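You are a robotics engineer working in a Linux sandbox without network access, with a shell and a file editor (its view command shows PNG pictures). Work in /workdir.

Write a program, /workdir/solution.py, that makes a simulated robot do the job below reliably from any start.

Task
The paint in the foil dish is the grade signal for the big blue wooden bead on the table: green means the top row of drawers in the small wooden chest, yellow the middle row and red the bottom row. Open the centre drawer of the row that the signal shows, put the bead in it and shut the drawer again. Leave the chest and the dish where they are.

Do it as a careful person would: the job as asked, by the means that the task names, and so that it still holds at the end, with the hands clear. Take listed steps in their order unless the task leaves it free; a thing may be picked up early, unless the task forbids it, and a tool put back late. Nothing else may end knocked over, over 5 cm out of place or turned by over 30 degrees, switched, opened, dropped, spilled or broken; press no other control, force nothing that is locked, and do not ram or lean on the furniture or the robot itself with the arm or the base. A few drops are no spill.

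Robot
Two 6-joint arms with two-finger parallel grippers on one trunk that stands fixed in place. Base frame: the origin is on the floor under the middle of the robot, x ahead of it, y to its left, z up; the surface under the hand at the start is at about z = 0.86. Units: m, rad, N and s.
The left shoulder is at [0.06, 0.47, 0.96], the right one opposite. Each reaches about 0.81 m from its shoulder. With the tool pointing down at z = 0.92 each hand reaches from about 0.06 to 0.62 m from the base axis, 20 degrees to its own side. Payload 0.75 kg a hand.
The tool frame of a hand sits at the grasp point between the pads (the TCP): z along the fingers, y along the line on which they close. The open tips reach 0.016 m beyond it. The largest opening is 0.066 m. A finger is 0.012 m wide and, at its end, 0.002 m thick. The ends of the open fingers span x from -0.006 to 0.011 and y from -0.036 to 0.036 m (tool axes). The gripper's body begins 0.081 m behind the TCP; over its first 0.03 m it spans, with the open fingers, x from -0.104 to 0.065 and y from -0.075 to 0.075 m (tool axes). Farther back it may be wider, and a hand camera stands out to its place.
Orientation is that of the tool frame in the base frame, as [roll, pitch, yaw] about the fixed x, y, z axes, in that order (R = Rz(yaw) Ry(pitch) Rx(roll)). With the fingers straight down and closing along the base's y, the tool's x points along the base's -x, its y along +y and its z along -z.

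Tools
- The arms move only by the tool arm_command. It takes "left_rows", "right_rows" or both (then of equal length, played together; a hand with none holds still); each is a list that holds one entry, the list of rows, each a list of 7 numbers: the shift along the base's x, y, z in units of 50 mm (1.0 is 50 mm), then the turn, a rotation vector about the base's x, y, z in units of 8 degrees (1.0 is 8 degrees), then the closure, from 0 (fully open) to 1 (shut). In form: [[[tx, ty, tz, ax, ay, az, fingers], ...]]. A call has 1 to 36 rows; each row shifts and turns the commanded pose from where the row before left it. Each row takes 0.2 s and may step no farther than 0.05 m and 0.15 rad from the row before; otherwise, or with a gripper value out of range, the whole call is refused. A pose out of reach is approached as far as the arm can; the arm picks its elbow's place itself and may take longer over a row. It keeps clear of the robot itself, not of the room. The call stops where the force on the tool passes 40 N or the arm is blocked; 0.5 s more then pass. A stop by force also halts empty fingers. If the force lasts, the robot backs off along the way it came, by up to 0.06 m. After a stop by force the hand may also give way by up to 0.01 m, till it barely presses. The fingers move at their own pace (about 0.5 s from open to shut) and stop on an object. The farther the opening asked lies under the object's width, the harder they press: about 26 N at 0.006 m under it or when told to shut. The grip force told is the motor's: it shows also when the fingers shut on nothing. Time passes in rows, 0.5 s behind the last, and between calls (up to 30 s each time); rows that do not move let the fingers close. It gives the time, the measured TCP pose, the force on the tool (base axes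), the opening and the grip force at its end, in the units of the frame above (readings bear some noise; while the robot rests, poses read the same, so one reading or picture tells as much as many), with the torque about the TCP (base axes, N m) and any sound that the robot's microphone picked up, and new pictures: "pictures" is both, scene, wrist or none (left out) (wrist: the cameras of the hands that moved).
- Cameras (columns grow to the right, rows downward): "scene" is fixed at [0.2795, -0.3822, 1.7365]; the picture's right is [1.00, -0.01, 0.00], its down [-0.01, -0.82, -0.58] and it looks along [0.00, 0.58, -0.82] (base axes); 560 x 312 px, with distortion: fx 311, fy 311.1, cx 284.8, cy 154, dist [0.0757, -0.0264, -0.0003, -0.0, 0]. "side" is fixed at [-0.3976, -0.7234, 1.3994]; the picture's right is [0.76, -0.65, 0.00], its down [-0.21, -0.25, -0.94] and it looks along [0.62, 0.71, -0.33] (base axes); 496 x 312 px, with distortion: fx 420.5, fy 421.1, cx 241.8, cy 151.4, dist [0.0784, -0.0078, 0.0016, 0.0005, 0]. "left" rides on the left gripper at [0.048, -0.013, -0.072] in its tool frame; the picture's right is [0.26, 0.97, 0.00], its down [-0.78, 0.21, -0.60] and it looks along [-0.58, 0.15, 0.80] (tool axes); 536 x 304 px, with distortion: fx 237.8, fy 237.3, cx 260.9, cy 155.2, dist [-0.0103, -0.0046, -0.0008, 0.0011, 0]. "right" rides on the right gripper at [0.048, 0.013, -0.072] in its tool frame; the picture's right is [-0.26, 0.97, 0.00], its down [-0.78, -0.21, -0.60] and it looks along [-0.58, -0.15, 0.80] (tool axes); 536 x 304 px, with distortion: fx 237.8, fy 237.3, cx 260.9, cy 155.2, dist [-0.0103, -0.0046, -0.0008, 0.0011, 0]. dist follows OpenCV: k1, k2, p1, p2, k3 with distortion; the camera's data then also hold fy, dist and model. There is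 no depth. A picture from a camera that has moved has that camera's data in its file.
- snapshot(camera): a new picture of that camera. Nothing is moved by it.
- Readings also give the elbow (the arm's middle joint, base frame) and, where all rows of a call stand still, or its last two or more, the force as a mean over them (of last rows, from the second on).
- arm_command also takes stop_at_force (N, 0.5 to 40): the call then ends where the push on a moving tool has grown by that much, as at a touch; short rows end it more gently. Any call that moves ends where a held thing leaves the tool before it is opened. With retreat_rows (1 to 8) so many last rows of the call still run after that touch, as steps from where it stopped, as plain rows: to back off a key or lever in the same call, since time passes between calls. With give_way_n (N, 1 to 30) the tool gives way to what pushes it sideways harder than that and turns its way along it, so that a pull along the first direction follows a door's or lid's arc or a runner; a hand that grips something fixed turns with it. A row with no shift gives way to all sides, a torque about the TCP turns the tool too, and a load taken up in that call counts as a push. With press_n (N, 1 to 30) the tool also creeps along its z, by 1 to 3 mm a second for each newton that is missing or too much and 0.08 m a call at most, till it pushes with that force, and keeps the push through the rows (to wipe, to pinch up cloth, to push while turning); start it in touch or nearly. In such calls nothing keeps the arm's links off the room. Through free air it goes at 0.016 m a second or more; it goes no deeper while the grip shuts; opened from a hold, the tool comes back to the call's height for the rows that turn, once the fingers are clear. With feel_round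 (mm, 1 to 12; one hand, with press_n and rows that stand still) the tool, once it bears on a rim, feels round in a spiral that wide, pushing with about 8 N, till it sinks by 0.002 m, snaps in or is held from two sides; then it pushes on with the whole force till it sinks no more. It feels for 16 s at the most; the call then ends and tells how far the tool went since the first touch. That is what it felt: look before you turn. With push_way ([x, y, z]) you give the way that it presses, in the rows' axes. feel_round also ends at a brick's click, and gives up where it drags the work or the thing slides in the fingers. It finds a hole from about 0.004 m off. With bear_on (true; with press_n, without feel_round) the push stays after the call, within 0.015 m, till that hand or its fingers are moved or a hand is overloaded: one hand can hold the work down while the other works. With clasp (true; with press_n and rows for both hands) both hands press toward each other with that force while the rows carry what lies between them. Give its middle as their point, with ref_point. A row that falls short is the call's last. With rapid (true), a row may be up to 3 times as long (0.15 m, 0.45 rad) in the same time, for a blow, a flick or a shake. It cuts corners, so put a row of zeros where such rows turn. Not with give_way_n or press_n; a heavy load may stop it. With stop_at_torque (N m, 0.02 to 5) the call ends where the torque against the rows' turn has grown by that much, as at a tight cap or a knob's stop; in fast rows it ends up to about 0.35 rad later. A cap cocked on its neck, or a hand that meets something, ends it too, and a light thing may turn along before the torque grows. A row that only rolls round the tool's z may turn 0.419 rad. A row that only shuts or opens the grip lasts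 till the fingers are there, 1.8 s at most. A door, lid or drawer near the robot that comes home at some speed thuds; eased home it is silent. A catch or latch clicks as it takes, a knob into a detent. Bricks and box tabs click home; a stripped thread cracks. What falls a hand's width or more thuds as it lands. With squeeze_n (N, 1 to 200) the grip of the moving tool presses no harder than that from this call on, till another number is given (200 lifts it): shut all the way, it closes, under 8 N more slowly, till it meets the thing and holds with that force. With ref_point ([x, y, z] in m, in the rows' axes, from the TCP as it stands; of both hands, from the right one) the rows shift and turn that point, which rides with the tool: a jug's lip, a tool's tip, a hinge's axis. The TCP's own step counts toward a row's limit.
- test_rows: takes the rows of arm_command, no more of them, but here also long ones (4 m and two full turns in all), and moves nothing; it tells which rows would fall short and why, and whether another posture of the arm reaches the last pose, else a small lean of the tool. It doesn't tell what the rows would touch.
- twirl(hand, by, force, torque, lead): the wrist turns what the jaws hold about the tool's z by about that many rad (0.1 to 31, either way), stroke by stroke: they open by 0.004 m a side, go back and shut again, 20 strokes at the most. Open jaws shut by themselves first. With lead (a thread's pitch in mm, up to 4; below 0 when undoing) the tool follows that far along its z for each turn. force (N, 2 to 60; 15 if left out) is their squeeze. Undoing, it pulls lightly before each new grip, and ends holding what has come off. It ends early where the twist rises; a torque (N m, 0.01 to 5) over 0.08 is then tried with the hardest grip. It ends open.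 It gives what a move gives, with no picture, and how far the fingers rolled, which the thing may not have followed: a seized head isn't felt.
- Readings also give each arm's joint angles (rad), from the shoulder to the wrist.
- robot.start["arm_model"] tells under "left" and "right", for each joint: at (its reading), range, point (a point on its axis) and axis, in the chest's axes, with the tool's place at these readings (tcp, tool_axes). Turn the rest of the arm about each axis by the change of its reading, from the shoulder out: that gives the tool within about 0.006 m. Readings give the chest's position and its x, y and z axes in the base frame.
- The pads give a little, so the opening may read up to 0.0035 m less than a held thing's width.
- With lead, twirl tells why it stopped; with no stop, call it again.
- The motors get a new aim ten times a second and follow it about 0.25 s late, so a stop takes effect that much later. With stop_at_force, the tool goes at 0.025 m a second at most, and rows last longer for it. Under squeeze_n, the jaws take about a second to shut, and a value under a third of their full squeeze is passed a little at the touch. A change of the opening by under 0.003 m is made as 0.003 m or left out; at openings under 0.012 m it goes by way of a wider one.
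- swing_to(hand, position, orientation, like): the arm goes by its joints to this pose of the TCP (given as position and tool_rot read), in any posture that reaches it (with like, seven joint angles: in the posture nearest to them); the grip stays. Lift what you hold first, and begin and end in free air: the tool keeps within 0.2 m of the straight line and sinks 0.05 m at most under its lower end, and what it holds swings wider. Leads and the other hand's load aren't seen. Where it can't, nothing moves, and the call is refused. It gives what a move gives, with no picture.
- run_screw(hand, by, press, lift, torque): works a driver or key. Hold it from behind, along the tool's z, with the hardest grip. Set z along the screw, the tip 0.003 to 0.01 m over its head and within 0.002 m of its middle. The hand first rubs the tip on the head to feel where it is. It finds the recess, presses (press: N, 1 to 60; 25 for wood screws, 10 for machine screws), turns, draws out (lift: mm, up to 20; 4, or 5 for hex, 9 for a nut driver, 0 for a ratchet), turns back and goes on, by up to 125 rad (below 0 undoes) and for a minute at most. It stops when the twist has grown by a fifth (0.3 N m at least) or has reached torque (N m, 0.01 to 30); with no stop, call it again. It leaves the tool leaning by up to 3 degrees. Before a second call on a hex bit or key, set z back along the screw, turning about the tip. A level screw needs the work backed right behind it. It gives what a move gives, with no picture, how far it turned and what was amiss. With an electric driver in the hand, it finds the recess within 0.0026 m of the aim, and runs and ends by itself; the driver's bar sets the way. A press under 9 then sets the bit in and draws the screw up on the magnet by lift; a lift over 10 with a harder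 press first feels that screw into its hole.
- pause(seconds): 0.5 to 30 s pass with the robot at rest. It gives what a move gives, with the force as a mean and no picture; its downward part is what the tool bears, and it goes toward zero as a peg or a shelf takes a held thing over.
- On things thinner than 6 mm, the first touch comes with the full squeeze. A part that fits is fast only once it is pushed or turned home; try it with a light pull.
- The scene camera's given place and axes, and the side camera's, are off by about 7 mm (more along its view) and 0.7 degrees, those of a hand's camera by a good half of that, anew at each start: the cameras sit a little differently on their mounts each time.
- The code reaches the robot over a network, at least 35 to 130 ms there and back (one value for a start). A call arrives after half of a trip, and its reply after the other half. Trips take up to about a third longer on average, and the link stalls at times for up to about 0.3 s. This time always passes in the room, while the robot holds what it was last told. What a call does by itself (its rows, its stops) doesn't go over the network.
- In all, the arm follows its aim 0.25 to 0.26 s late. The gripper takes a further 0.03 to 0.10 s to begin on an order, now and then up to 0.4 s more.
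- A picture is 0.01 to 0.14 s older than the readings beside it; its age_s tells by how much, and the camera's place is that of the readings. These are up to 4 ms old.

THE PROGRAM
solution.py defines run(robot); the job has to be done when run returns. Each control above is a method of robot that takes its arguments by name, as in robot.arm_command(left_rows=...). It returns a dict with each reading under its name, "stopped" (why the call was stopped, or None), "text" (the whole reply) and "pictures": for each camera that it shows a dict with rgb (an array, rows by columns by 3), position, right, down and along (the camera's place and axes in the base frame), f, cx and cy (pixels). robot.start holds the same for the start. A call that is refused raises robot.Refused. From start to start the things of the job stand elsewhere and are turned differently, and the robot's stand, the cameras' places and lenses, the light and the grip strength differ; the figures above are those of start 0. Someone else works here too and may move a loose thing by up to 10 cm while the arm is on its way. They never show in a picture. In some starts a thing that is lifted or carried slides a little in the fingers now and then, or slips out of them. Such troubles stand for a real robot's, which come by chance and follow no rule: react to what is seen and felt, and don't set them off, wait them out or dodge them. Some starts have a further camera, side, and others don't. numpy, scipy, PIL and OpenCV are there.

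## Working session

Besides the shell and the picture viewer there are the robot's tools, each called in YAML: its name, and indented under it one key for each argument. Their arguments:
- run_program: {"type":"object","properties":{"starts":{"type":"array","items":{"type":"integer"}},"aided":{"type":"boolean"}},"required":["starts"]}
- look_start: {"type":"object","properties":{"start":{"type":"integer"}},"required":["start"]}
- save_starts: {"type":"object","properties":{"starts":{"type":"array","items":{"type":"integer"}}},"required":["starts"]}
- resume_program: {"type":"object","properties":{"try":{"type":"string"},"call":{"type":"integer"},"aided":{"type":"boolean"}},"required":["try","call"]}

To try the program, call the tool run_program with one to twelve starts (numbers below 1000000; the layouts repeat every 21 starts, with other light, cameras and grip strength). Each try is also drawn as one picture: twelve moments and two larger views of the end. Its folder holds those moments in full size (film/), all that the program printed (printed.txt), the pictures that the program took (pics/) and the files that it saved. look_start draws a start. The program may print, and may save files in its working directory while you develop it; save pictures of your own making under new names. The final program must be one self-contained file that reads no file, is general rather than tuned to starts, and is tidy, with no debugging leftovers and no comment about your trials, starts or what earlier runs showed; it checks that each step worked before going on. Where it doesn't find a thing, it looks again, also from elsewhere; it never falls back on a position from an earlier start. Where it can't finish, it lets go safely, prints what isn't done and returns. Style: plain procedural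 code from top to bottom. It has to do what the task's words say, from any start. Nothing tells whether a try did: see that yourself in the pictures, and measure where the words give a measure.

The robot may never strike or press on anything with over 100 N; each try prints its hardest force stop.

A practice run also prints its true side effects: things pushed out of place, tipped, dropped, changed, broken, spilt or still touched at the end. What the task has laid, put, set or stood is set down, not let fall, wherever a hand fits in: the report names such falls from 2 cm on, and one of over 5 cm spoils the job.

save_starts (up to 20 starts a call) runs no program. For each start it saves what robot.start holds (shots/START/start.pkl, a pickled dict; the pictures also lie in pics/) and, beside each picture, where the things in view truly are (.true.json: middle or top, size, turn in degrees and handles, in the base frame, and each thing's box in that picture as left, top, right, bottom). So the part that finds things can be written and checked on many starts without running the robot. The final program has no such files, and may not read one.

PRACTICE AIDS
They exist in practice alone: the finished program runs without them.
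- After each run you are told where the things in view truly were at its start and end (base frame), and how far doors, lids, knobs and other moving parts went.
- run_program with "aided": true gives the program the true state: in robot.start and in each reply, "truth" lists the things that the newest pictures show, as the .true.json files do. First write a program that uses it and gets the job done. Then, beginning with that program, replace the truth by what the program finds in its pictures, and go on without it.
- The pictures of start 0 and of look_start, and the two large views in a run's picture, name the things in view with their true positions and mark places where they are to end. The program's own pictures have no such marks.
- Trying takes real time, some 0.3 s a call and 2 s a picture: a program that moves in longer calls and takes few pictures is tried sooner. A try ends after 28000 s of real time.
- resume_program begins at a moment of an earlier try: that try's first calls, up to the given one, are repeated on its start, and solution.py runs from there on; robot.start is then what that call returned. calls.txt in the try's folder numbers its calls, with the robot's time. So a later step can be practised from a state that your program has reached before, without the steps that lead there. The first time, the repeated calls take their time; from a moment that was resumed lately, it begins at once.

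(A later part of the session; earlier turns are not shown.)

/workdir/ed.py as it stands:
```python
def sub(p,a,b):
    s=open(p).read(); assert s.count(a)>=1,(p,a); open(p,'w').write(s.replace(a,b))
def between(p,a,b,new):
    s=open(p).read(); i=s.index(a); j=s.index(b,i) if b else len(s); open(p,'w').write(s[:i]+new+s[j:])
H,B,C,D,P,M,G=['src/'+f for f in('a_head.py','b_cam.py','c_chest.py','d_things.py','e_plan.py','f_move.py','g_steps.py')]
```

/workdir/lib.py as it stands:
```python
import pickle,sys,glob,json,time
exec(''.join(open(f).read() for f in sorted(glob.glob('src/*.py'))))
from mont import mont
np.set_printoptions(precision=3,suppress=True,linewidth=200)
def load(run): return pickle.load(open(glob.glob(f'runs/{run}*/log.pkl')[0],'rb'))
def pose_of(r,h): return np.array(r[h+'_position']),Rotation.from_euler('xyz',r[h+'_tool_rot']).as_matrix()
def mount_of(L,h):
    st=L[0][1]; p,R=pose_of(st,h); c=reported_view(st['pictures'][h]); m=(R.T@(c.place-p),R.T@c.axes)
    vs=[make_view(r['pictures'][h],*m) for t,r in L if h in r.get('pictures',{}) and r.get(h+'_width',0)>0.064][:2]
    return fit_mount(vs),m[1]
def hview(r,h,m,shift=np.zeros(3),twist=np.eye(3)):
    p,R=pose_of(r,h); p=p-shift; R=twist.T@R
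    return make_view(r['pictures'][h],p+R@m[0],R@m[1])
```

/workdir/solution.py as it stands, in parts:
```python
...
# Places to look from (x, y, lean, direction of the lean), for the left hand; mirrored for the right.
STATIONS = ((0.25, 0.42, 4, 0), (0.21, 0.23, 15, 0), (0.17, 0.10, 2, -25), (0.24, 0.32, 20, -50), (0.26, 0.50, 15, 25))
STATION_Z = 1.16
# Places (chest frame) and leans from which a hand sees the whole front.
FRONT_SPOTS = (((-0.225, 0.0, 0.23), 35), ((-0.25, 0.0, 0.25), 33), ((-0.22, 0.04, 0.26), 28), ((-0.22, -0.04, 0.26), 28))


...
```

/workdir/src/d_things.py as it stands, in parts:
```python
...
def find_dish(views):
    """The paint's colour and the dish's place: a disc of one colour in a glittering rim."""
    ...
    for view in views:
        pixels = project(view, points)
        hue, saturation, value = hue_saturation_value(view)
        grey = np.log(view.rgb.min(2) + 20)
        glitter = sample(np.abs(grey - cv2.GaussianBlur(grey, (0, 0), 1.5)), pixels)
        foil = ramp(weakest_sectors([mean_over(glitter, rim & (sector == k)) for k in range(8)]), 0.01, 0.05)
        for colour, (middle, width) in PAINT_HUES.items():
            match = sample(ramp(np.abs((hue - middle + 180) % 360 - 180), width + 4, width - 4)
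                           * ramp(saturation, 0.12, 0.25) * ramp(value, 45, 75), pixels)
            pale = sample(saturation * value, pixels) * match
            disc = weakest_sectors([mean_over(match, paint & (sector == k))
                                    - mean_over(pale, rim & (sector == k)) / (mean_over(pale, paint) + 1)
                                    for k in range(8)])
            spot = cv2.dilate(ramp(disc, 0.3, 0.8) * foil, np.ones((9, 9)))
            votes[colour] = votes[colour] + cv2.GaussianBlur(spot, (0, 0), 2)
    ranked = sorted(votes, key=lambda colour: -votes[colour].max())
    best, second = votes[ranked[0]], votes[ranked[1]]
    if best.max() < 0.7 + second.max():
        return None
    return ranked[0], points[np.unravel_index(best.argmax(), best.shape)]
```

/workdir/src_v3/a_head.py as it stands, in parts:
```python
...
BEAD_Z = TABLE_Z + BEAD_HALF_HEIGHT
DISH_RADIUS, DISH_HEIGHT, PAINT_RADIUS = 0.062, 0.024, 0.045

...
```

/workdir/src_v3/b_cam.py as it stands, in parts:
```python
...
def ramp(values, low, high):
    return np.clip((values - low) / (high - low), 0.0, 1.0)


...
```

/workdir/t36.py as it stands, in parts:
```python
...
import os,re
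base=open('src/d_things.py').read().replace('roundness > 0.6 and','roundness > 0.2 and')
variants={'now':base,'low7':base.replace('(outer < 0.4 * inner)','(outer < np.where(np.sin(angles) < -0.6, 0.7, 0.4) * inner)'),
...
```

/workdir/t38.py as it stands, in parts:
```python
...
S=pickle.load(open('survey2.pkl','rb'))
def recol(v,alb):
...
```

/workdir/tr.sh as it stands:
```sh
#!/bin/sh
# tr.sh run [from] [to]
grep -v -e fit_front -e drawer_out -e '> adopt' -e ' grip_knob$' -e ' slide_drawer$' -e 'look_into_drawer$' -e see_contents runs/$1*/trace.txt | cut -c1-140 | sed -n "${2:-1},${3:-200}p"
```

View /workdir/v/t38.png

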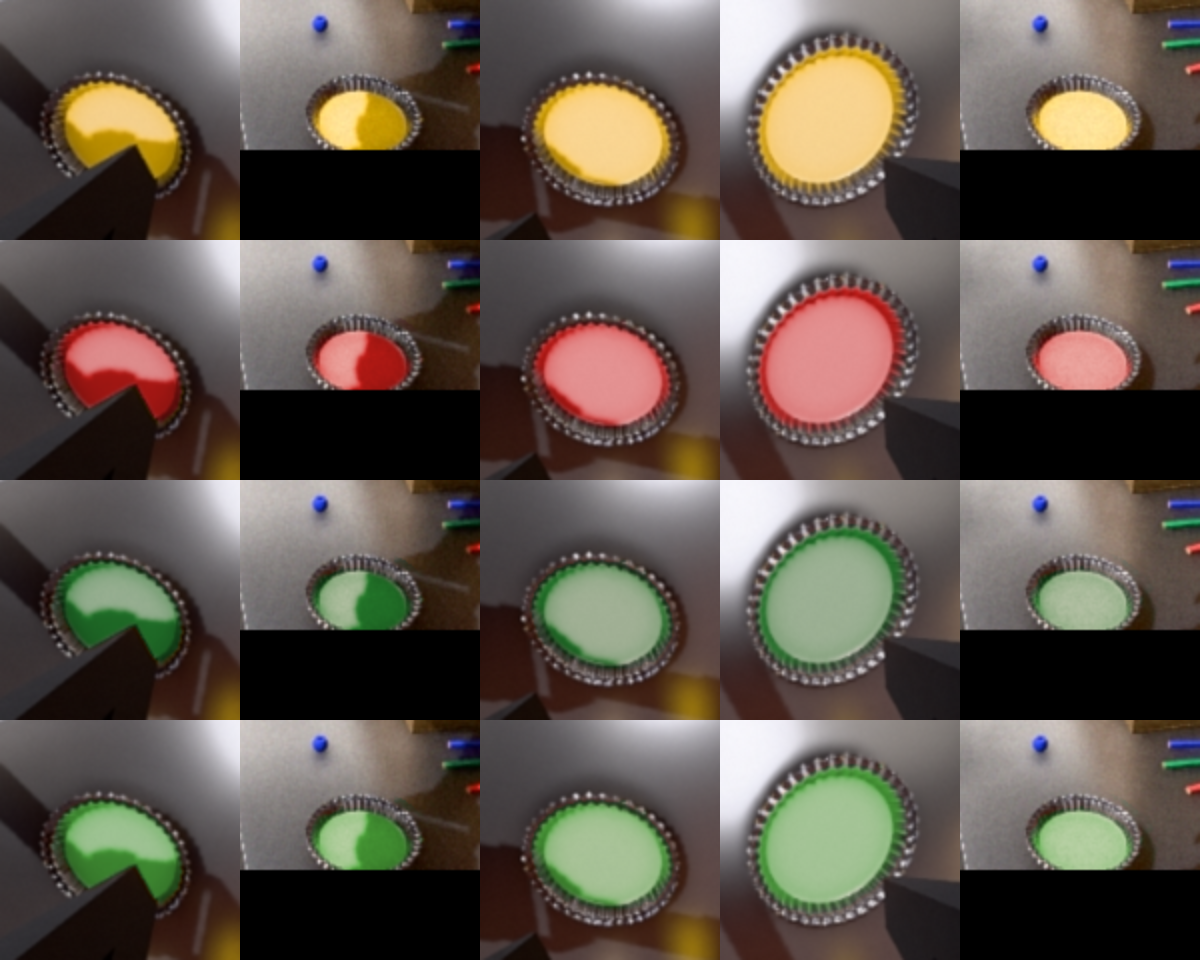

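```bash
cd /workdir; sed -e '/^ims=\[\]/,$d' t38.py > t39.py; cat >> t39.py <<'E'
base=open('src/d_things.py').read().replace("    if best.max() < 0.7 + second.max():","    global MG; MG=(ranked[0],best.max(),second.max())\n    if best.max() < 0.7 + second.max():")
names=[n for n in S if n.startswith('start')]
for lo,hi in ((0.12,0.25),(0.06,0.15)):
  exec(base.replace('ramp(saturation, 0.12, 0.25)',f'ramp(saturation, {lo}, {hi})'))
  for col,alb in (('yellow',None),('red',(0.8,0.12,0.1)),('green',(0.15,0.55,0.2))):
    res=[]
    for n in names:
        r=find_dish([recol(v,alb) for v in S[n].values()]); res.append(MG)
    print(lo,col,'wrong',[(n,r) for n,r in zip(names,res) if r[0]!=col],'margins',np.sort([r[1]-r[2] for r in res])[:8].round(2),'second',max(r[2] for r in res).round(2))
E
python t39.py
```

```text
Still running in the background as job /tmp/bash_jobs.1000/1f066480ff6d (pid 5531).
```

```bash
cat /tmp/bash_jobs.1000/1f066480ff6d/stdout
```

```text
0.12 yellow wrong [] margins [2.   2.34 2.55 2.68 2.75 2.79 3.07 3.09] second 1.18
0.12 red wrong [] margins [1.68 1.72 2.12 2.14 2.3  2.52 2.61 2.83] second 0.72
0.12 green wrong [('start5', ('red', np.float32(1.1776521), np.float32(0.599264))), ('start13', ('yellow', np.float32(0.466373), np.float32(0.4318381))), ('start20', ('yellow', np.float32(0.5003977), np.float32(0.16354245)))] margins [0.03 0.14 0.27 0.34 0.34 0.34 0.35 0.45] second 0.82
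0.06 yellow wrong [] margins [1.73 2.09 2.24 2.45 2.55 2.76 2.76 3.12] second 1.2
0.06 red wrong [] margins [1.53 1.7  2.04 2.13 2.18 2.44 2.58 2.79] second 0.72
0.06 green wrong [('start20', ('yellow', np.float32(0.5002199), np.float32(0.38887063)))] margins [0.11 1.04 1.17 1.22 1.25 1.4  1.91 2.17] second 1.2
```

```bash
cd /workdir; python - <<'E'
from ed import *
sub(D,'ramp(saturation, 0.12, 0.25)','ramp(saturation, 0.06, 0.15)')
sub(D,'best.max() < 0.7 + second.max()','best.max() < 1.0 + second.max()')
sub(H,'''STATIONS = ((0.25, 0.42, 4, 0), (0.21, 0.23, 15, 0), (0.17, 0.10, 2, -25), (0.24, 0.32, 20, -50), (0.26, 0.50, 15, 25))''',
'''STATIONS = ((0.25, 0.42, 4, 0), (0.21, 0.23, 15, 0), (0.17, 0.10, 2, -25),
            (0.24, 0.32, 20, -50), (0.26, 0.50, 15, 25))''')
sub(H,'''FRONT_SPOTS = (((-0.225, 0.0, 0.23), 35), ((-0.25, 0.0, 0.25), 33), ((-0.22, 0.04, 0.26), 28), ((-0.22, -0.04, 0.26), 28))''',
'''FRONT_SPOTS = (((-0.225, 0.0, 0.23), 35), ((-0.25, 0.0, 0.25), 33),
               ((-0.22, 0.04, 0.26), 28), ((-0.22, -0.04, 0.26), 28))''')
E
cat > build.sh <<'E'
#!/bin/sh
# build.sh [extra dev files]
cd /workdir && python - "$@" <<'P'
import sys,glob,ast
s='\n\n\n'.join(open(f).read().strip('\n') for f in sorted(glob.glob('src/*.py'))+sys.argv[1:])+'\n'
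ast.parse(s); open('solution.py','w').write(s); print(s.count('\n'),'lines')
P
E
./build.sh; awk 'length>120{print FILENAME": "FNR": "length}' solution.py; python -m pyflakes solution.py 2>&1 | head; python - <<'E'
import ast,re,collections
s=open('/workdir/solution.py').read(); t=ast.parse(s)
cnt=collections.Counter(re.findall(r'[A-Za-z_]\w*',s))
top=set()
for n in t.body:
    if isinstance(n,(ast.FunctionDef,ast.ClassDef)): top.add(n.name)
    for m in ([n] if isinstance(n,ast.Assign) else []):
        for x in ast.walk(m.targets[0]):
            if isinstance(x,ast.Name): top.add(x.id)
    if isinstance(n,(ast.Import,ast.ImportFrom)): top|={a.asname or a.name for a in n.names}
print('unused',[n for n in top if cnt[n]<2])
for f in t.body:
    if isinstance(f,ast.FunctionDef):
        st={x.id for x in ast.walk(f) if isinstance(x,ast.Name) and isinstance(x.ctx,ast.Store)}|{a.arg for a in f.args.args}
        ld={x.id for x in ast.walk(f) if isinstance(x,ast.Name) and isinstance(x.ctx,ast.Load)}
        if st-ld-{'_'}: print(f.name,'unused',st-ld-{'_'})
        if st&top: print(f.name,'shadows',st&top)
print(collections.Counter(re.findall(r'state\.(\w+)',s)))
E
```

```text
1265 lines
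python3.13: No module named pyflakes
unused ['run', 'PAINT_RADIUS']
Counter({'out': 30, 'heading': 20, 'bead': 15, 'row': 14, 'reading': 14, 'shift': 14, 'aim': 8, 'mount': 8, 'bead_seen': 8, 'twist': 7, 'origin': 6, 'robot': 6, 'closure': 6, 'landed': 6, 'views': 6, 'grip': 6, 'dish': 3, 'bead_inside': 3, 'friction': 2, 'located': 2})
```

```bash
cd /workdir; python - <<'E'
from ed import *
sub(H,'DISH_RADIUS, DISH_HEIGHT, PAINT_RADIUS = 0.062, 0.024, 0.045','DISH_RADIUS, DISH_HEIGHT = 0.062, 0.024')
E
./build.sh; cat p_move.py; grep -H 'TRUE big bead.* 86[78]\.' runs/0{09,10,11,17,18,19}*/trace.txt | cut -c1-110; python - <<'E'
import pickle
print([s for s in range(40) if 'side' not in pickle.load(open(f'/workdir/shots/{s}/start.pkl','rb'))['pictures']])
print({tuple(pickle.load(open(f'/workdir/shots/{s}/start.pkl','rb'))['chest position']) for s in range(40)})
E
cat t30.py
```

```text
1265 lines

# ---- dev: the right hand displaces the bead first
TARGETS=[(0.42,-0.20),(0.35,-0.245),(0.42,-0.10),(0.39,-0.23)]
def _index():
    import os
    try:
        n=int(open('/tmp/dev_counter').read())
        open('/tmp/dev_counter','w').write(str(n+1)); return n
    except Exception as e:
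        print('no counter',e); return None
_put=put_bead_in; _done=[]
def put_bead_in(state,hand):
    if not _done:
        _done.append(1)
        n=_index()
        if n is None: n=int(abs(state.robot.start['right_position'][0])*1e4)
        tgt=np.array([*TARGETS[n%len(TARGETS)],BEAD_Z]); say('DEV target',tgt*1000); print('DEV target',tgt*1000)
        old=state.bead.copy()
        face_chest(state,'right')
        for _ in range(4):
            if not state.bead_seen: search_bead(state)
            if pick_bead(state,plan_pick(state,'right',state.bead,0.0,-0.005)): break
        lean=np.degrees(np.arccos(-state.grip.axes[2,2]))
        put=plan_pick(state,'right',tgt,0.0,0.003,lean); put.error=state.grip.error
        set_down(state,put,PICK_HOVER); rest(state,'right')
        state.bead=old; state.shift['right']=np.zeros(3); state.twist['right']=np.eye(3); set_fingers(state,'right',FULL_OPENING)
        say('DEV done')
    return _put(state,hand)
runs/010_start16/trace.txt: 43      TRUE big bead [333. -75. 868.] 178.0 0
runs/011_start19/trace.txt: 37      TRUE big bead [ 340. -160.  868.] 180.0 0
runs/011_start20/trace.txt: 41      TRUE big bead [ 307. -200.  868.] 177.0 0
runs/017_start32/trace.txt: 34        TRUE big bead [ 340. -160.  868.] 180.0 0
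runs/017_start32/trace.txt: 37      TRUE big bead [ 340. -160.  868.] 180.0 0
runs/017_start33/trace.txt: 34        TRUE big bead [ 340. -160.  868.] -180.0 0
runs/017_start33/trace.txt: 37      TRUE big bead [ 340. -160.  868.] -180.0 0
runs/018_start35/trace.txt: 41      TRUE big bead [ 278. -150.  868.] -180.0 0
runs/019_start38/trace.txt: 46      TRUE big bead [289. -85. 868.] -179.0 0
[]
{(0.0001, -0.0002, 0.96), (0.0, -0.0002, 0.9598), (-0.0001, 0.0002, 0.9601), (0.0001, 0.0, 0.9602), (-0.0001, 0.0, 0.9599), (0.0001, 0.0001, 0.96), (-0.0, -0.0001, 0.96), (-0.0001, 0.0001, 0.9598), (-0.0001, -0.0001, 0.96), (-0.0, -0.0001, 0.9599), (-0.0001, 0.0001, 0.9602), (0.0001, -0.0, 0.96), (0.0001, 0.0001, 0.9598), (-0.0001, 0.0, 0.9601), (0.0001, -0.0001, 0.96), (-0.0001, 0.0001, 0.96), (0.0, -0.0, 0.9601), (-0.0002, -0.0, 0.96), (0.0001, 0.0002, 0.96), (-0.0001, -0.0001, 0.9602), (-0.0001, -0.0, 0.96), (0.0001, 0.0001, 0.9601), (0.0001, -0.0001, 0.9599), (-0.0001, -0.0002, 0.9598), (-0.0, -0.0001, 0.9601), (-0.0001, 0.0001, 0.9599), (0.0, 0.0, 0.96)}
import time,sys
exec(open('/dev/stdin').read()) if False else None
import glob
src=''.join(open(f).read() for f in sorted(glob.glob('src/*.py')))
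exec(src)
row=int(sys.argv[1])
st=SimpleNamespace(origin=np.array([.465,.04,.86]),heading=0.0,dish=np.array([.35,-.34,.87]),row=row,out=DRAWER_PULL,bead=None)
ys=np.arange(-0.04,-0.285,-0.02)
print('     ',' '.join(f'{y*1000:9.0f}' for y in ys))
for x in np.arange(0.44,0.23,-0.02):
    line=[]
    for y in ys:
        st.bead=np.array([x,y,BEAD_Z])
        f=plan_fetch(st,'left',st.bead)
        if f: line.append(f'L{f.score*1000:3.0f}     '); continue
        g=plan_help(st,st.out); g0=plan_help(st,0.0)
        line.append(f'{(g.hand or "-")[0]}{max(g.score,-.099)*1000:3.0f}/{(g0.hand or "-")[0]}{max(g0.score,-.099)*1000:3.0f}')
    print(f'{x*1000:5.0f}',' '.join(line),flush=True)
```

```bash
cd /workdir; sed -e 's/^TARGETS=.*/TARGETS=[(0.35,-0.252),(0.40,-0.075),(0.26,-0.215),(0.36,-0.06)]/' p_move.py > p_move2.py; cat >> p_move2.py <<'E'
_fc=find_chest; _n=[]
def find_chest(views):
    r=_fc(views); _n.append(1)
    if len(_n)==1 and WRONG[0]: return np.array([0.52,-0.014,0.86]),np.radians(-48)
    return r
WRONG=[False]
_run2=run
def run(robot):
    robot.start['pictures'].pop('side',None)
    try: WRONG[0]=int(open('/tmp/dev_counter').read())%2==0
    except Exception: WRONG[0]=True
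    _run2(robot)
E
echo 0 > /tmp/dev_counter; ./build.sh dbg.py p_move2.py
```

```text
1377 lines
```

run_program:
  starts: [39,40,41,42]
  aided: true

```text
start 39: the program ran to its end; ended at 393 s after 213 calls; force stops 0; side effects: none; picture: runs/020_start39/film.png
truly, at the start (base frame, m): blanks drawer middle [0.535, 0.04, 0.949], slid to 0.0 (shut 0.0, open 0.11); big bead middle [0.34, -0.16, 0.868], turned 180.0 degrees; badges drawer middle [0.535, -0.084, 1.013], slid to 0.0 (shut 0.0, open 0.11); beads drawer middle [0.535, 0.04, 1.013], slid to 0.0 (shut 0.0, open 0.11); pegs drawer middle [0.535, -0.084, 0.949], slid to 0.0 (shut 0.0, open 0.11); small wooden chest middle [0.54, 0.04, 0.959], turned 180.0 degrees; erasers drawer middle [0.535, -0.084, 0.885], slid to 0.0 (shut 0.0, open 0.11); foil dish middle [0.35, -0.34, 0.872], turned 180.0 degrees; pictures drawer middle [0.535, 0.164, 1.013], slid to 0.0 (shut 0.0, open 0.11); glue stick cap middle [0.54, -0.32, 0.943], turned -90.0 degrees; spools drawer middle [0.535, 0.04, 0.885], slid to 0.0 (shut 0.0, open 0.11); flower painting middle [0.555, 0.32, 0.86], turned -169.0 degrees; blunt pencil middle [0.558, -0.223, 0.864], turned -91.0 degrees; buttons drawer middle [0.535, 0.164, 0.949], slid to 0.0 (shut 0.0, open 0.11); glue stick middle [0.54, -0.32, 0.904], turned -90.0 degrees; blunt pencil middle [0.578, -0.191, 0.864], turned -97.0 degrees
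truly, at the end (base frame, m): blanks drawer middle [0.54, 0.035, 0.949], slid to 0.0 (shut 0.0, open 0.11); big bead middle [0.581, 0.031, 0.943], turned -93.0 degrees; foil dish middle [0.35, -0.34, 0.872], turned 180.0 degrees; glue stick cap middle [0.54, -0.32, 0.943], turned -90.0 degrees; glue stick middle [0.54, -0.32, 0.904], turned -90.0 degrees; rubber stamp middle [0.54, -0.42, 0.899], turned -102.0 degrees; pictures drawer middle [0.538, 0.159, 1.013], slid to 0.0 (shut 0.0, open 0.11); flower painting middle [0.555, 0.32, 0.86], turned -169.0 degrees
truly, parts that move: blanks drawer slides from 0 (shut) to 110 (open) mm: 0 at the start, 0 to 103.4 on the way, 0 at the end; badges drawer slides from 0 (shut) to 110 (open) mm: 0 at the start, 0 to 0 on the way, 0 at the end; beads drawer slides from 0 (shut) to 110 (open) mm: 0 at the start, 0 to 0 on the way, 0 at the end; pegs drawer slides from 0 (shut) to 110 (open) mm: 0 at the start, 0 to 0 on the way, 0 at the end; erasers drawer slides from 0 (shut) to 110 (open) mm: 0 at the start, 0 to 0 on the way, 0 at the end; pictures drawer slides from 0 (shut) to 110 (open) mm: 0 at the start, 0 to 0 on the way, 0 at the end; spools drawer slides from 0 (shut) to 110 (open) mm: 0 at the start, 0 to 0 on the way, 0 at the end; buttons drawer slides from 0 (shut) to 110 (open) mm: 0 at the start, 0 to 0 on the way, 0 at the end
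The paint is yellow.
Trouble: the chest's front can't be made out.
The paint is yellow.
DEV target [400. -75. 868.]
The bead is in its drawer and the drawer is shut.
calls 214 time 392.5 cpu 87

start 40: the program ran to its end; ended at 320 s after 174 calls; force stops 0; side effects: none; picture: runs/020_start40/film.png
truly, at the start (base frame, m): blanks drawer middle [0.535, 0.04, 0.949], slid to 0.0 (shut 0.0, open 0.11); big bead middle [0.34, -0.16, 0.868], turned 180.0 degrees; badges drawer middle [0.535, -0.084, 1.013], slid to 0.0 (shut 0.0, open 0.11); pictures drawer middle [0.535, 0.164, 1.013], slid to 0.0 (shut 0.0, open 0.11); beads drawer middle [0.535, 0.04, 1.013], slid to 0.0 (shut 0.0, open 0.11); pegs drawer middle [0.535, -0.084, 0.949], slid to 0.0 (shut 0.0, open 0.11); buttons drawer middle [0.535, 0.164, 0.949], slid to 0.0 (shut 0.0, open 0.11); small wooden chest middle [0.54, 0.04, 0.959], turned 180.0 degrees; foil dish middle [0.35, -0.34, 0.872], turned 180.0 degrees; erasers drawer middle [0.535, -0.084, 0.885], slid to 0.0 (shut 0.0, open 0.11); corks drawer middle [0.535, 0.164, 0.885], slid to 0.0 (shut 0.0, open 0.11); spools drawer middle [0.535, 0.04, 0.885], slid to 0.0 (shut 0.0, open 0.11); glue stick cap middle [0.54, -0.32, 0.943], turned -90.0 degrees; blunt pencil middle [0.558, -0.223, 0.864], turned -91.0 degrees; glue stick middle [0.54, -0.32, 0.904], turned -90.0 degrees; blunt pencil middle [0.578, -0.191, 0.864], turned -97.0 degrees
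truly, at the end (base frame, m): blanks drawer middle [0.537, 0.038, 0.949], slid to 0.0 (shut 0.0, open 0.11); big bead middle [0.536, 0.038, 0.943], turned -168.0 degrees; foil dish middle [0.35, -0.34, 0.872], turned 180.0 degrees; glue stick cap middle [0.54, -0.32, 0.943], turned -90.0 degrees; rubber stamp middle [0.54, -0.42, 0.899], turned -102.0 degrees; glue stick middle [0.54, -0.32, 0.904], turned -90.0 degrees; pictures drawer middle [0.536, 0.162, 1.013], slid to 0.0 (shut 0.0, open 0.11); flower painting middle [0.555, 0.32, 0.86], turned -169.0 degrees; wooden plaque middle [0.56, -0.54, 0.864], turned 180.0 degrees; buttons drawer middle [0.536, 0.162, 0.949], slid to 0.0 (shut 0.0, open 0.11)
truly, parts that move: blanks drawer slides from 0 (shut) to 110 (open) mm: 0 at the start, 0 to 104.4 on the way, 0 at the end; badges drawer slides from 0 (shut) to 110 (open) mm: 0 at the start, 0 to 0 on the way, 0 at the end; pictures drawer slides from 0 (shut) to 110 (open) mm: 0 at the start, 0 to 0 on the way, 0 at the end; beads drawer slides from 0 (shut) to 110 (open) mm: 0 at the start, 0 to 0 on the way, 0 at the end; pegs drawer slides from 0 (shut) to 110 (open) mm: 0 at the start, 0 to 0 on the way, 0 at the end; buttons drawer slides from 0 (shut) to 110 (open) mm: 0 at the start, 0 to 0 on the way, 0 at the end; erasers drawer slides from 0 (shut) to 110 (open) mm: 0 at the start, 0 to 0 on the way, 0 at the end; corks drawer slides from 0 (shut) to 110 (open) mm: 0 at the start, 0 to 0 on the way, 0 at the end
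The paint is yellow.
Trouble: the chest's front can't be made out.
The paint is yellow.
DEV target [360. -60. 868.]
The bead is in its drawer and the drawer is shut.
calls 175 time 320.4 cpu 68

start 41: the program ran to its end; ended at 321 s after 169 calls; force stops 0; side effects: none; picture: runs/020_start41/film.png
truly, at the start (base frame, m): blanks drawer middle [0.535, 0.04, 0.949], slid to 0.0 (shut 0.0, open 0.11); big bead middle [0.34, -0.16, 0.868], turned 180.0 degrees; badges drawer middle [0.535, -0.084, 1.013], slid to 0.0 (shut 0.0, open 0.11); pictures drawer middle [0.535, 0.164, 1.013], slid to 0.0 (shut 0.0, open 0.11); beads drawer middle [0.535, 0.04, 1.013], slid to 0.0 (shut 0.0, open 0.11); pegs drawer middle [0.535, -0.084, 0.949], slid to 0.0 (shut 0.0, open 0.11); buttons drawer middle [0.535, 0.164, 0.949], slid to 0.0 (shut 0.0, open 0.11); small wooden chest middle [0.54, 0.04, 0.959], turned 180.0 degrees; foil dish middle [0.35, -0.34, 0.872], turned 180.0 degrees; erasers drawer middle [0.535, -0.084, 0.885], slid to 0.0 (shut 0.0, open 0.11); corks drawer middle [0.535, 0.164, 0.885], slid to 0.0 (shut 0.0, open 0.11); spools drawer middle [0.535, 0.04, 0.885], slid to 0.0 (shut 0.0, open 0.11); glue stick cap middle [0.54, -0.32, 0.943], turned -90.0 degrees; blunt pencil middle [0.558, -0.223, 0.864], turned -91.0 degrees; glue stick middle [0.54, -0.32, 0.904], turned -90.0 degrees; blunt pencil middle [0.578, -0.191, 0.864], turned -97.0 degrees
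truly, at the end (base frame, m): blanks drawer middle [0.535, 0.039, 0.949], slid to 0.0 (shut 0.0, open 0.11); big bead middle [0.544, 0.04, 0.943], turned -151.0 degrees; foil dish middle [0.35, -0.34, 0.872], turned 180.0 degrees; glue stick cap middle [0.54, -0.32, 0.943], turned -90.0 degrees; rubber stamp middle [0.54, -0.42, 0.899], turned -102.0 degrees; glue stick middle [0.54, -0.32, 0.904], turned -90.0 degrees; pictures drawer middle [0.535, 0.163, 1.013], slid to 0.0 (shut 0.0, open 0.11); buttons drawer middle [0.535, 0.163, 0.949], slid to 0.0 (shut 0.0, open 0.11); flower painting middle [0.555, 0.32, 0.86], turned -169.0 degrees; wooden plaque middle [0.56, -0.54, 0.864], turned 180.0 degrees
truly, parts that move: blanks drawer slides from 0 (shut) to 110 (open) mm: 0 at the start, 0 to 103.1 on the way, 0 at the end; badges drawer slides from 0 (shut) to 110 (open) mm: 0 at the start, 0 to 0 on the way, 0 at the end; pictures drawer slides from 0 (shut) to 110 (open) mm: 0 at the start, 0 to 0 on the way, 0 at the end; beads drawer slides from 0 (shut) to 110 (open) mm: 0 at the start, 0 to 0 on the way, 0 at the end; pegs drawer slides from 0 (shut) to 110 (open) mm: 0 at the start, 0 to 0 on the way, 0 at the end; buttons drawer slides from 0 (shut) to 110 (open) mm: 0 at the start, 0 to 0 on the way, 0 at the end; erasers drawer slides from 0 (shut) to 110 (open) mm: 0 at the start, 0 to 0 on the way, 0 at the end; corks drawer slides from 0 (shut) to 110 (open) mm: 0 at the start, 0 to 0 on the way, 0 at the end
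The paint is yellow.
Trouble: the chest's front can't be made out.
The paint is yellow.
DEV target [ 350. -252.  868.]
The bead is in its drawer and the drawer is shut.
calls 170 time 321.2 cpu 70

start 42: the program ran to its end; ended at 331 s after 179 calls; force stops 0; side effects: none; picture: runs/020_start42/film.png
truly, at the start (base frame, m): blanks drawer middle [0.535, 0.04, 0.949], slid to 0.0 (shut 0.0, open 0.11); big bead middle [0.34, -0.16, 0.868], turned 180.0 degrees; pictures drawer middle [0.535, 0.164, 1.013], slid to 0.0 (shut 0.0, open 0.11); badges drawer middle [0.535, -0.084, 1.013], slid to 0.0 (shut 0.0, open 0.11); beads drawer middle [0.535, 0.04, 1.013], slid to 0.0 (shut 0.0, open 0.11); buttons drawer middle [0.535, 0.164, 0.949], slid to 0.0 (shut 0.0, open 0.11); pegs drawer middle [0.535, -0.084, 0.949], slid to 0.0 (shut 0.0, open 0.11); small wooden chest middle [0.54, 0.04, 0.959], turned 180.0 degrees; foil dish middle [0.35, -0.34, 0.872], turned 180.0 degrees; corks drawer middle [0.535, 0.164, 0.885], slid to 0.0 (shut 0.0, open 0.11); erasers drawer middle [0.535, -0.084, 0.885], slid to 0.0 (shut 0.0, open 0.11); spools drawer middle [0.535, 0.04, 0.885], slid to 0.0 (shut 0.0, open 0.11); glue stick cap middle [0.54, -0.32, 0.943], turned -90.0 degrees; blunt pencil middle [0.558, -0.223, 0.864], turned -91.0 degrees; glue stick middle [0.54, -0.32, 0.904], turned -90.0 degrees; blunt pencil middle [0.578, -0.191, 0.864], turned -97.0 degrees
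truly, at the end (base frame, m): blanks drawer middle [0.535, 0.039, 0.949], slid to 0.0001 (shut 0.0, open 0.11); big bead middle [0.546, 0.039, 0.943], turned -122.0 degrees; foil dish middle [0.35, -0.34, 0.872], turned 180.0 degrees; glue stick cap middle [0.54, -0.32, 0.943], turned -90.0 degrees; rubber stamp middle [0.54, -0.42, 0.899], turned -102.0 degrees; glue stick middle [0.54, -0.32, 0.904], turned -90.0 degrees; pictures drawer middle [0.535, 0.163, 1.013], slid to 0.0 (shut 0.0, open 0.11); flower painting middle [0.555, 0.32, 0.86], turned -169.0 degrees; buttons drawer middle [0.535, 0.163, 0.949], slid to 0.0 (shut 0.0, open 0.11); wooden plaque middle [0.56, -0.54, 0.864], turned 180.0 degrees
truly, parts that move: blanks drawer slides from 0 (shut) to 110 (open) mm: 0 at the start, 0 to 103.7 on the way, 0.1 at the end; pictures drawer slides from 0 (shut) to 110 (open) mm: 0 at the start, 0 to 0 on the way, 0 at the end; badges drawer slides from 0 (shut) to 110 (open) mm: 0 at the start, 0 to 0 on the way, 0 at the end; beads drawer slides from 0 (shut) to 110 (open) mm: 0 at the start, 0 to 0 on the way, 0 at the end; buttons drawer slides from 0 (shut) to 110 (open) mm: 0 at the start, 0 to 0 on the way, 0 at the end; pegs drawer slides from 0 (shut) to 110 (open) mm: 0 at the start, 0 to 0 on the way, 0 at the end; corks drawer slides from 0 (shut) to 110 (open) mm: 0 at the start, 0 to 0 on the way, 0 at the end; erasers drawer slides from 0 (shut) to 110 (open) mm: 0 at the start, 0 to 0 on the way, 0 at the end
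The paint is yellow.
Trouble: the chest's front can't be made out.
The paint is yellow.
DEV target [ 260. -215.  868.]
The bead is in its drawer and the drawer is shut.
calls 180 time 330.9 cpu 62
```

```bash
cd /workdir; ./tr.sh 020_start39 | grep -v -e settle_rep -e sight_bead| cut -c1-130; echo; grep -e TRUE -e LANDED -e '!!' runs/020_start40/trace.txt
```

```text
  0 survey
  9 -> survey chest [520. -14. 860.] -48.0 dish [ 360. -370.  870.] bead [ 362.9 -183.2  868. ]
  9 -> plan_release left at [-40.   0.  86.] lean 24 toward -48 yaw -48 score 7.6
  9 face_chest
 17 -> face_chest chest [520. -14. 860.] -48.0
 17 clear_hands
 18 survey
 24 -> survey chest [485.  20. 860.] 0.0 dish [ 364. -366.  870.] bead [ 364.6 -181.2  868. ]
 24 -> plan_release left at [-40.   0.  86.] lean 24 toward 0 yaw -0 score 7.6
 24 -> plan_release right at [-44.  18.  86.] lean 24 toward 45 yaw 15 score 5.0
 24 face_chest
 26 -> face_chest chest [478.4  35.5 860. ] 0.5
 26 -> plan_release left at [-44.  -0.  86.] lean 20 toward 1 yaw 1 score 8.1
 26 -> plan_release right at [-40.  18.  86.] lean 28 toward 46 yaw 16 score 4.4
 26 DEV target [400. -75. 868.]
 26 face_chest
 29 -> face_chest chest [478.4  35.5 860. ] 0.5
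 29 pick_bead
 42 -> pick_bead True w 0.0189 right at [-115.8 -215.5    8. ] lean 9 toward -19 yaw -19 score 29.3
 42 set_down
 44   -> settle miss 4.4 lead [ 2.7  5.3 -2.2] F [-3.9, -8.6, 0.9]
 52 -> set_down True
 54 DEV done
 54 open_drawer
 56          TRUE big bead [393. -68. 868.] -114.0 0
 62     -> grip_knob True w 0.0169 heading 0.2
 71   -> slide_drawer out 102.5
 75   -> plan_release left at [-28.3  -0.   93. ] lean 24 toward 0 yaw 0 score 5.8
 79   -> plan_release left at [-28.3  -0.   93. ] lean 24 toward 0 yaw 0 score 5.8
 79 pick_bead
 83 -> pick_bead False w 0.0456 left at [-114.4 -216.3    8. ] lean 45 toward -50 yaw -50 score 9.4
 83 bring_nearer
 83   shut_drawer
 92       -> grip_knob True w 0.0169 heading 0.6
103     -> slide_drawer out -1.0
103     face_chest
105          TRUE small wooden chest [542.  38. 959.] -179.0 0
105     -> face_chest chest [478.4  35.5 860. ] 0.6
105 bring_nearer
105   -> plan_handover left at [-130.  180.    8.] lean 39 toward 1 yaw 1 score 29.2
105   pick_bead
118     -> settle miss 4.0 lead [ 8.7  2.5 -1.7] F [2.4, -12.0, 12.9] LANDED
126   -> pick_bead True w 0.0185 left at [-58.8 -97.2   8. ] lean 39 toward -19 yaw -19 score 16.1
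126   set_down
128     -> settle miss 3.9 lead [ 6.5 -4.2  2. ] F [-4.3, 4.3, 1.1]
134     -> settle miss 3.7 lead [ 5.9 -2.1 -4.7] F [-8.7, 7.0, 11.5] LANDED
136   -> set_down True
136 open_drawer
139          TRUE big bead [328. 207. 868.] -97.0 0
145     -> grip_knob True w 0.0169 heading 0.8
154   -> slide_drawer out 102.6
158   -> plan_release left at [-28.5  -0.   93. ] lean 24 toward 1 yaw 1 score 5.8
159   -> travel True [ -1.6  -1.1 -23.1]
162   -> plan_release left at [-28.5  -0.   93. ] lean 24 toward 1 yaw 1 score 5.8
162 pick_bead
176 -> pick_bead True w 0.0189 left at [-129.3  180.5    8. ] lean 9 toward 1 yaw 1 score 29.5
176 set_down
178   -> settle miss 3.0 lead [ 7.  -1.4  6.1] F [-13.9, 22.0, -10.4]
186 -> set_down True
186 bead_in_drawer
188     -> travel True [ -2.8  -1.8 -21.3]
189        TRUE big bead [474.  32. 943.] -94.0 180
191 -> bead_in_drawer True
191 shut_drawer
199     -> grip_knob True w 0.0169 heading 1.4
210   -> slide_drawer out -1.1
210   face_chest
212        TRUE big bead [581.  31. 943.] -93.0 180
212        TRUE small wooden chest [545.  35. 959.] -179.0 0
212   -> face_chest chest [478.4  35.5 860. ] 1.4

 65          TRUE big bead [358. -72. 868.] 149.0 0
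 82        TRUE small wooden chest [540.  39. 959.] -180.0 0
 98        TRUE big bead [ 400. -155.  868.] 151.0 0
125      TRUE big bead [301. 161. 868.] -171.0 0
147        TRUE big bead [430.  39. 943.] -168.0 0
173        TRUE big bead [536.  38. 943.] -168.0 0
173        TRUE small wooden chest [542.  38. 959.] -180.0 0
```

```bash
cd /workdir; ./build.sh; grep -n -e 'open(' -e pickle -e truth -e DEV -e 'print(' solution.py; grep -n '#' solution.py; md5sum solution.py; cp solution.py final_a.py
```

```text
1265 lines
880:            print(f"The paint is {colour}.")
1244:        print(f"While clearing the hands: {problem}.")
1259:            print("The bead is in its drawer and the drawer is shut.")
1262:            print(f"Trouble: {problem}.")
1265:    print(f"Not done: {' and '.join(undone) or 'the hands are not clear'}.")
20:# The things of the job.
34:# The hand, in its tool frame. FINGER_OUTLINE is the open fingertip as the hand's camera sees it.
43:# The shoulder's friction makes a rising hand hang about this much lower than a sinking one.
45:# It also shows as a force (N) on a sinking hand; a touch adds to that.
48:# Places to look from (x, y, lean, direction of the lean), for the left hand; mirrored for the right.
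52:# Places (chest frame) and leans from which a hand sees the whole front.
61:# ---------------------------------------------------------------- geometry
113:# ---------------------------------------------------------------- cameras
196:# ---------------------------------------------------------------- seeing the chest
397:# ---------------------------------------------------------------- seeing the bead and the dish
510:# ---------------------------------------------------------------- planning
680:# ---------------------------------------------------------------- moving
851:# ---------------------------------------------------------------- the steps
cbfc4cec927fa894fd52bb1a9d923206  solution.py
```

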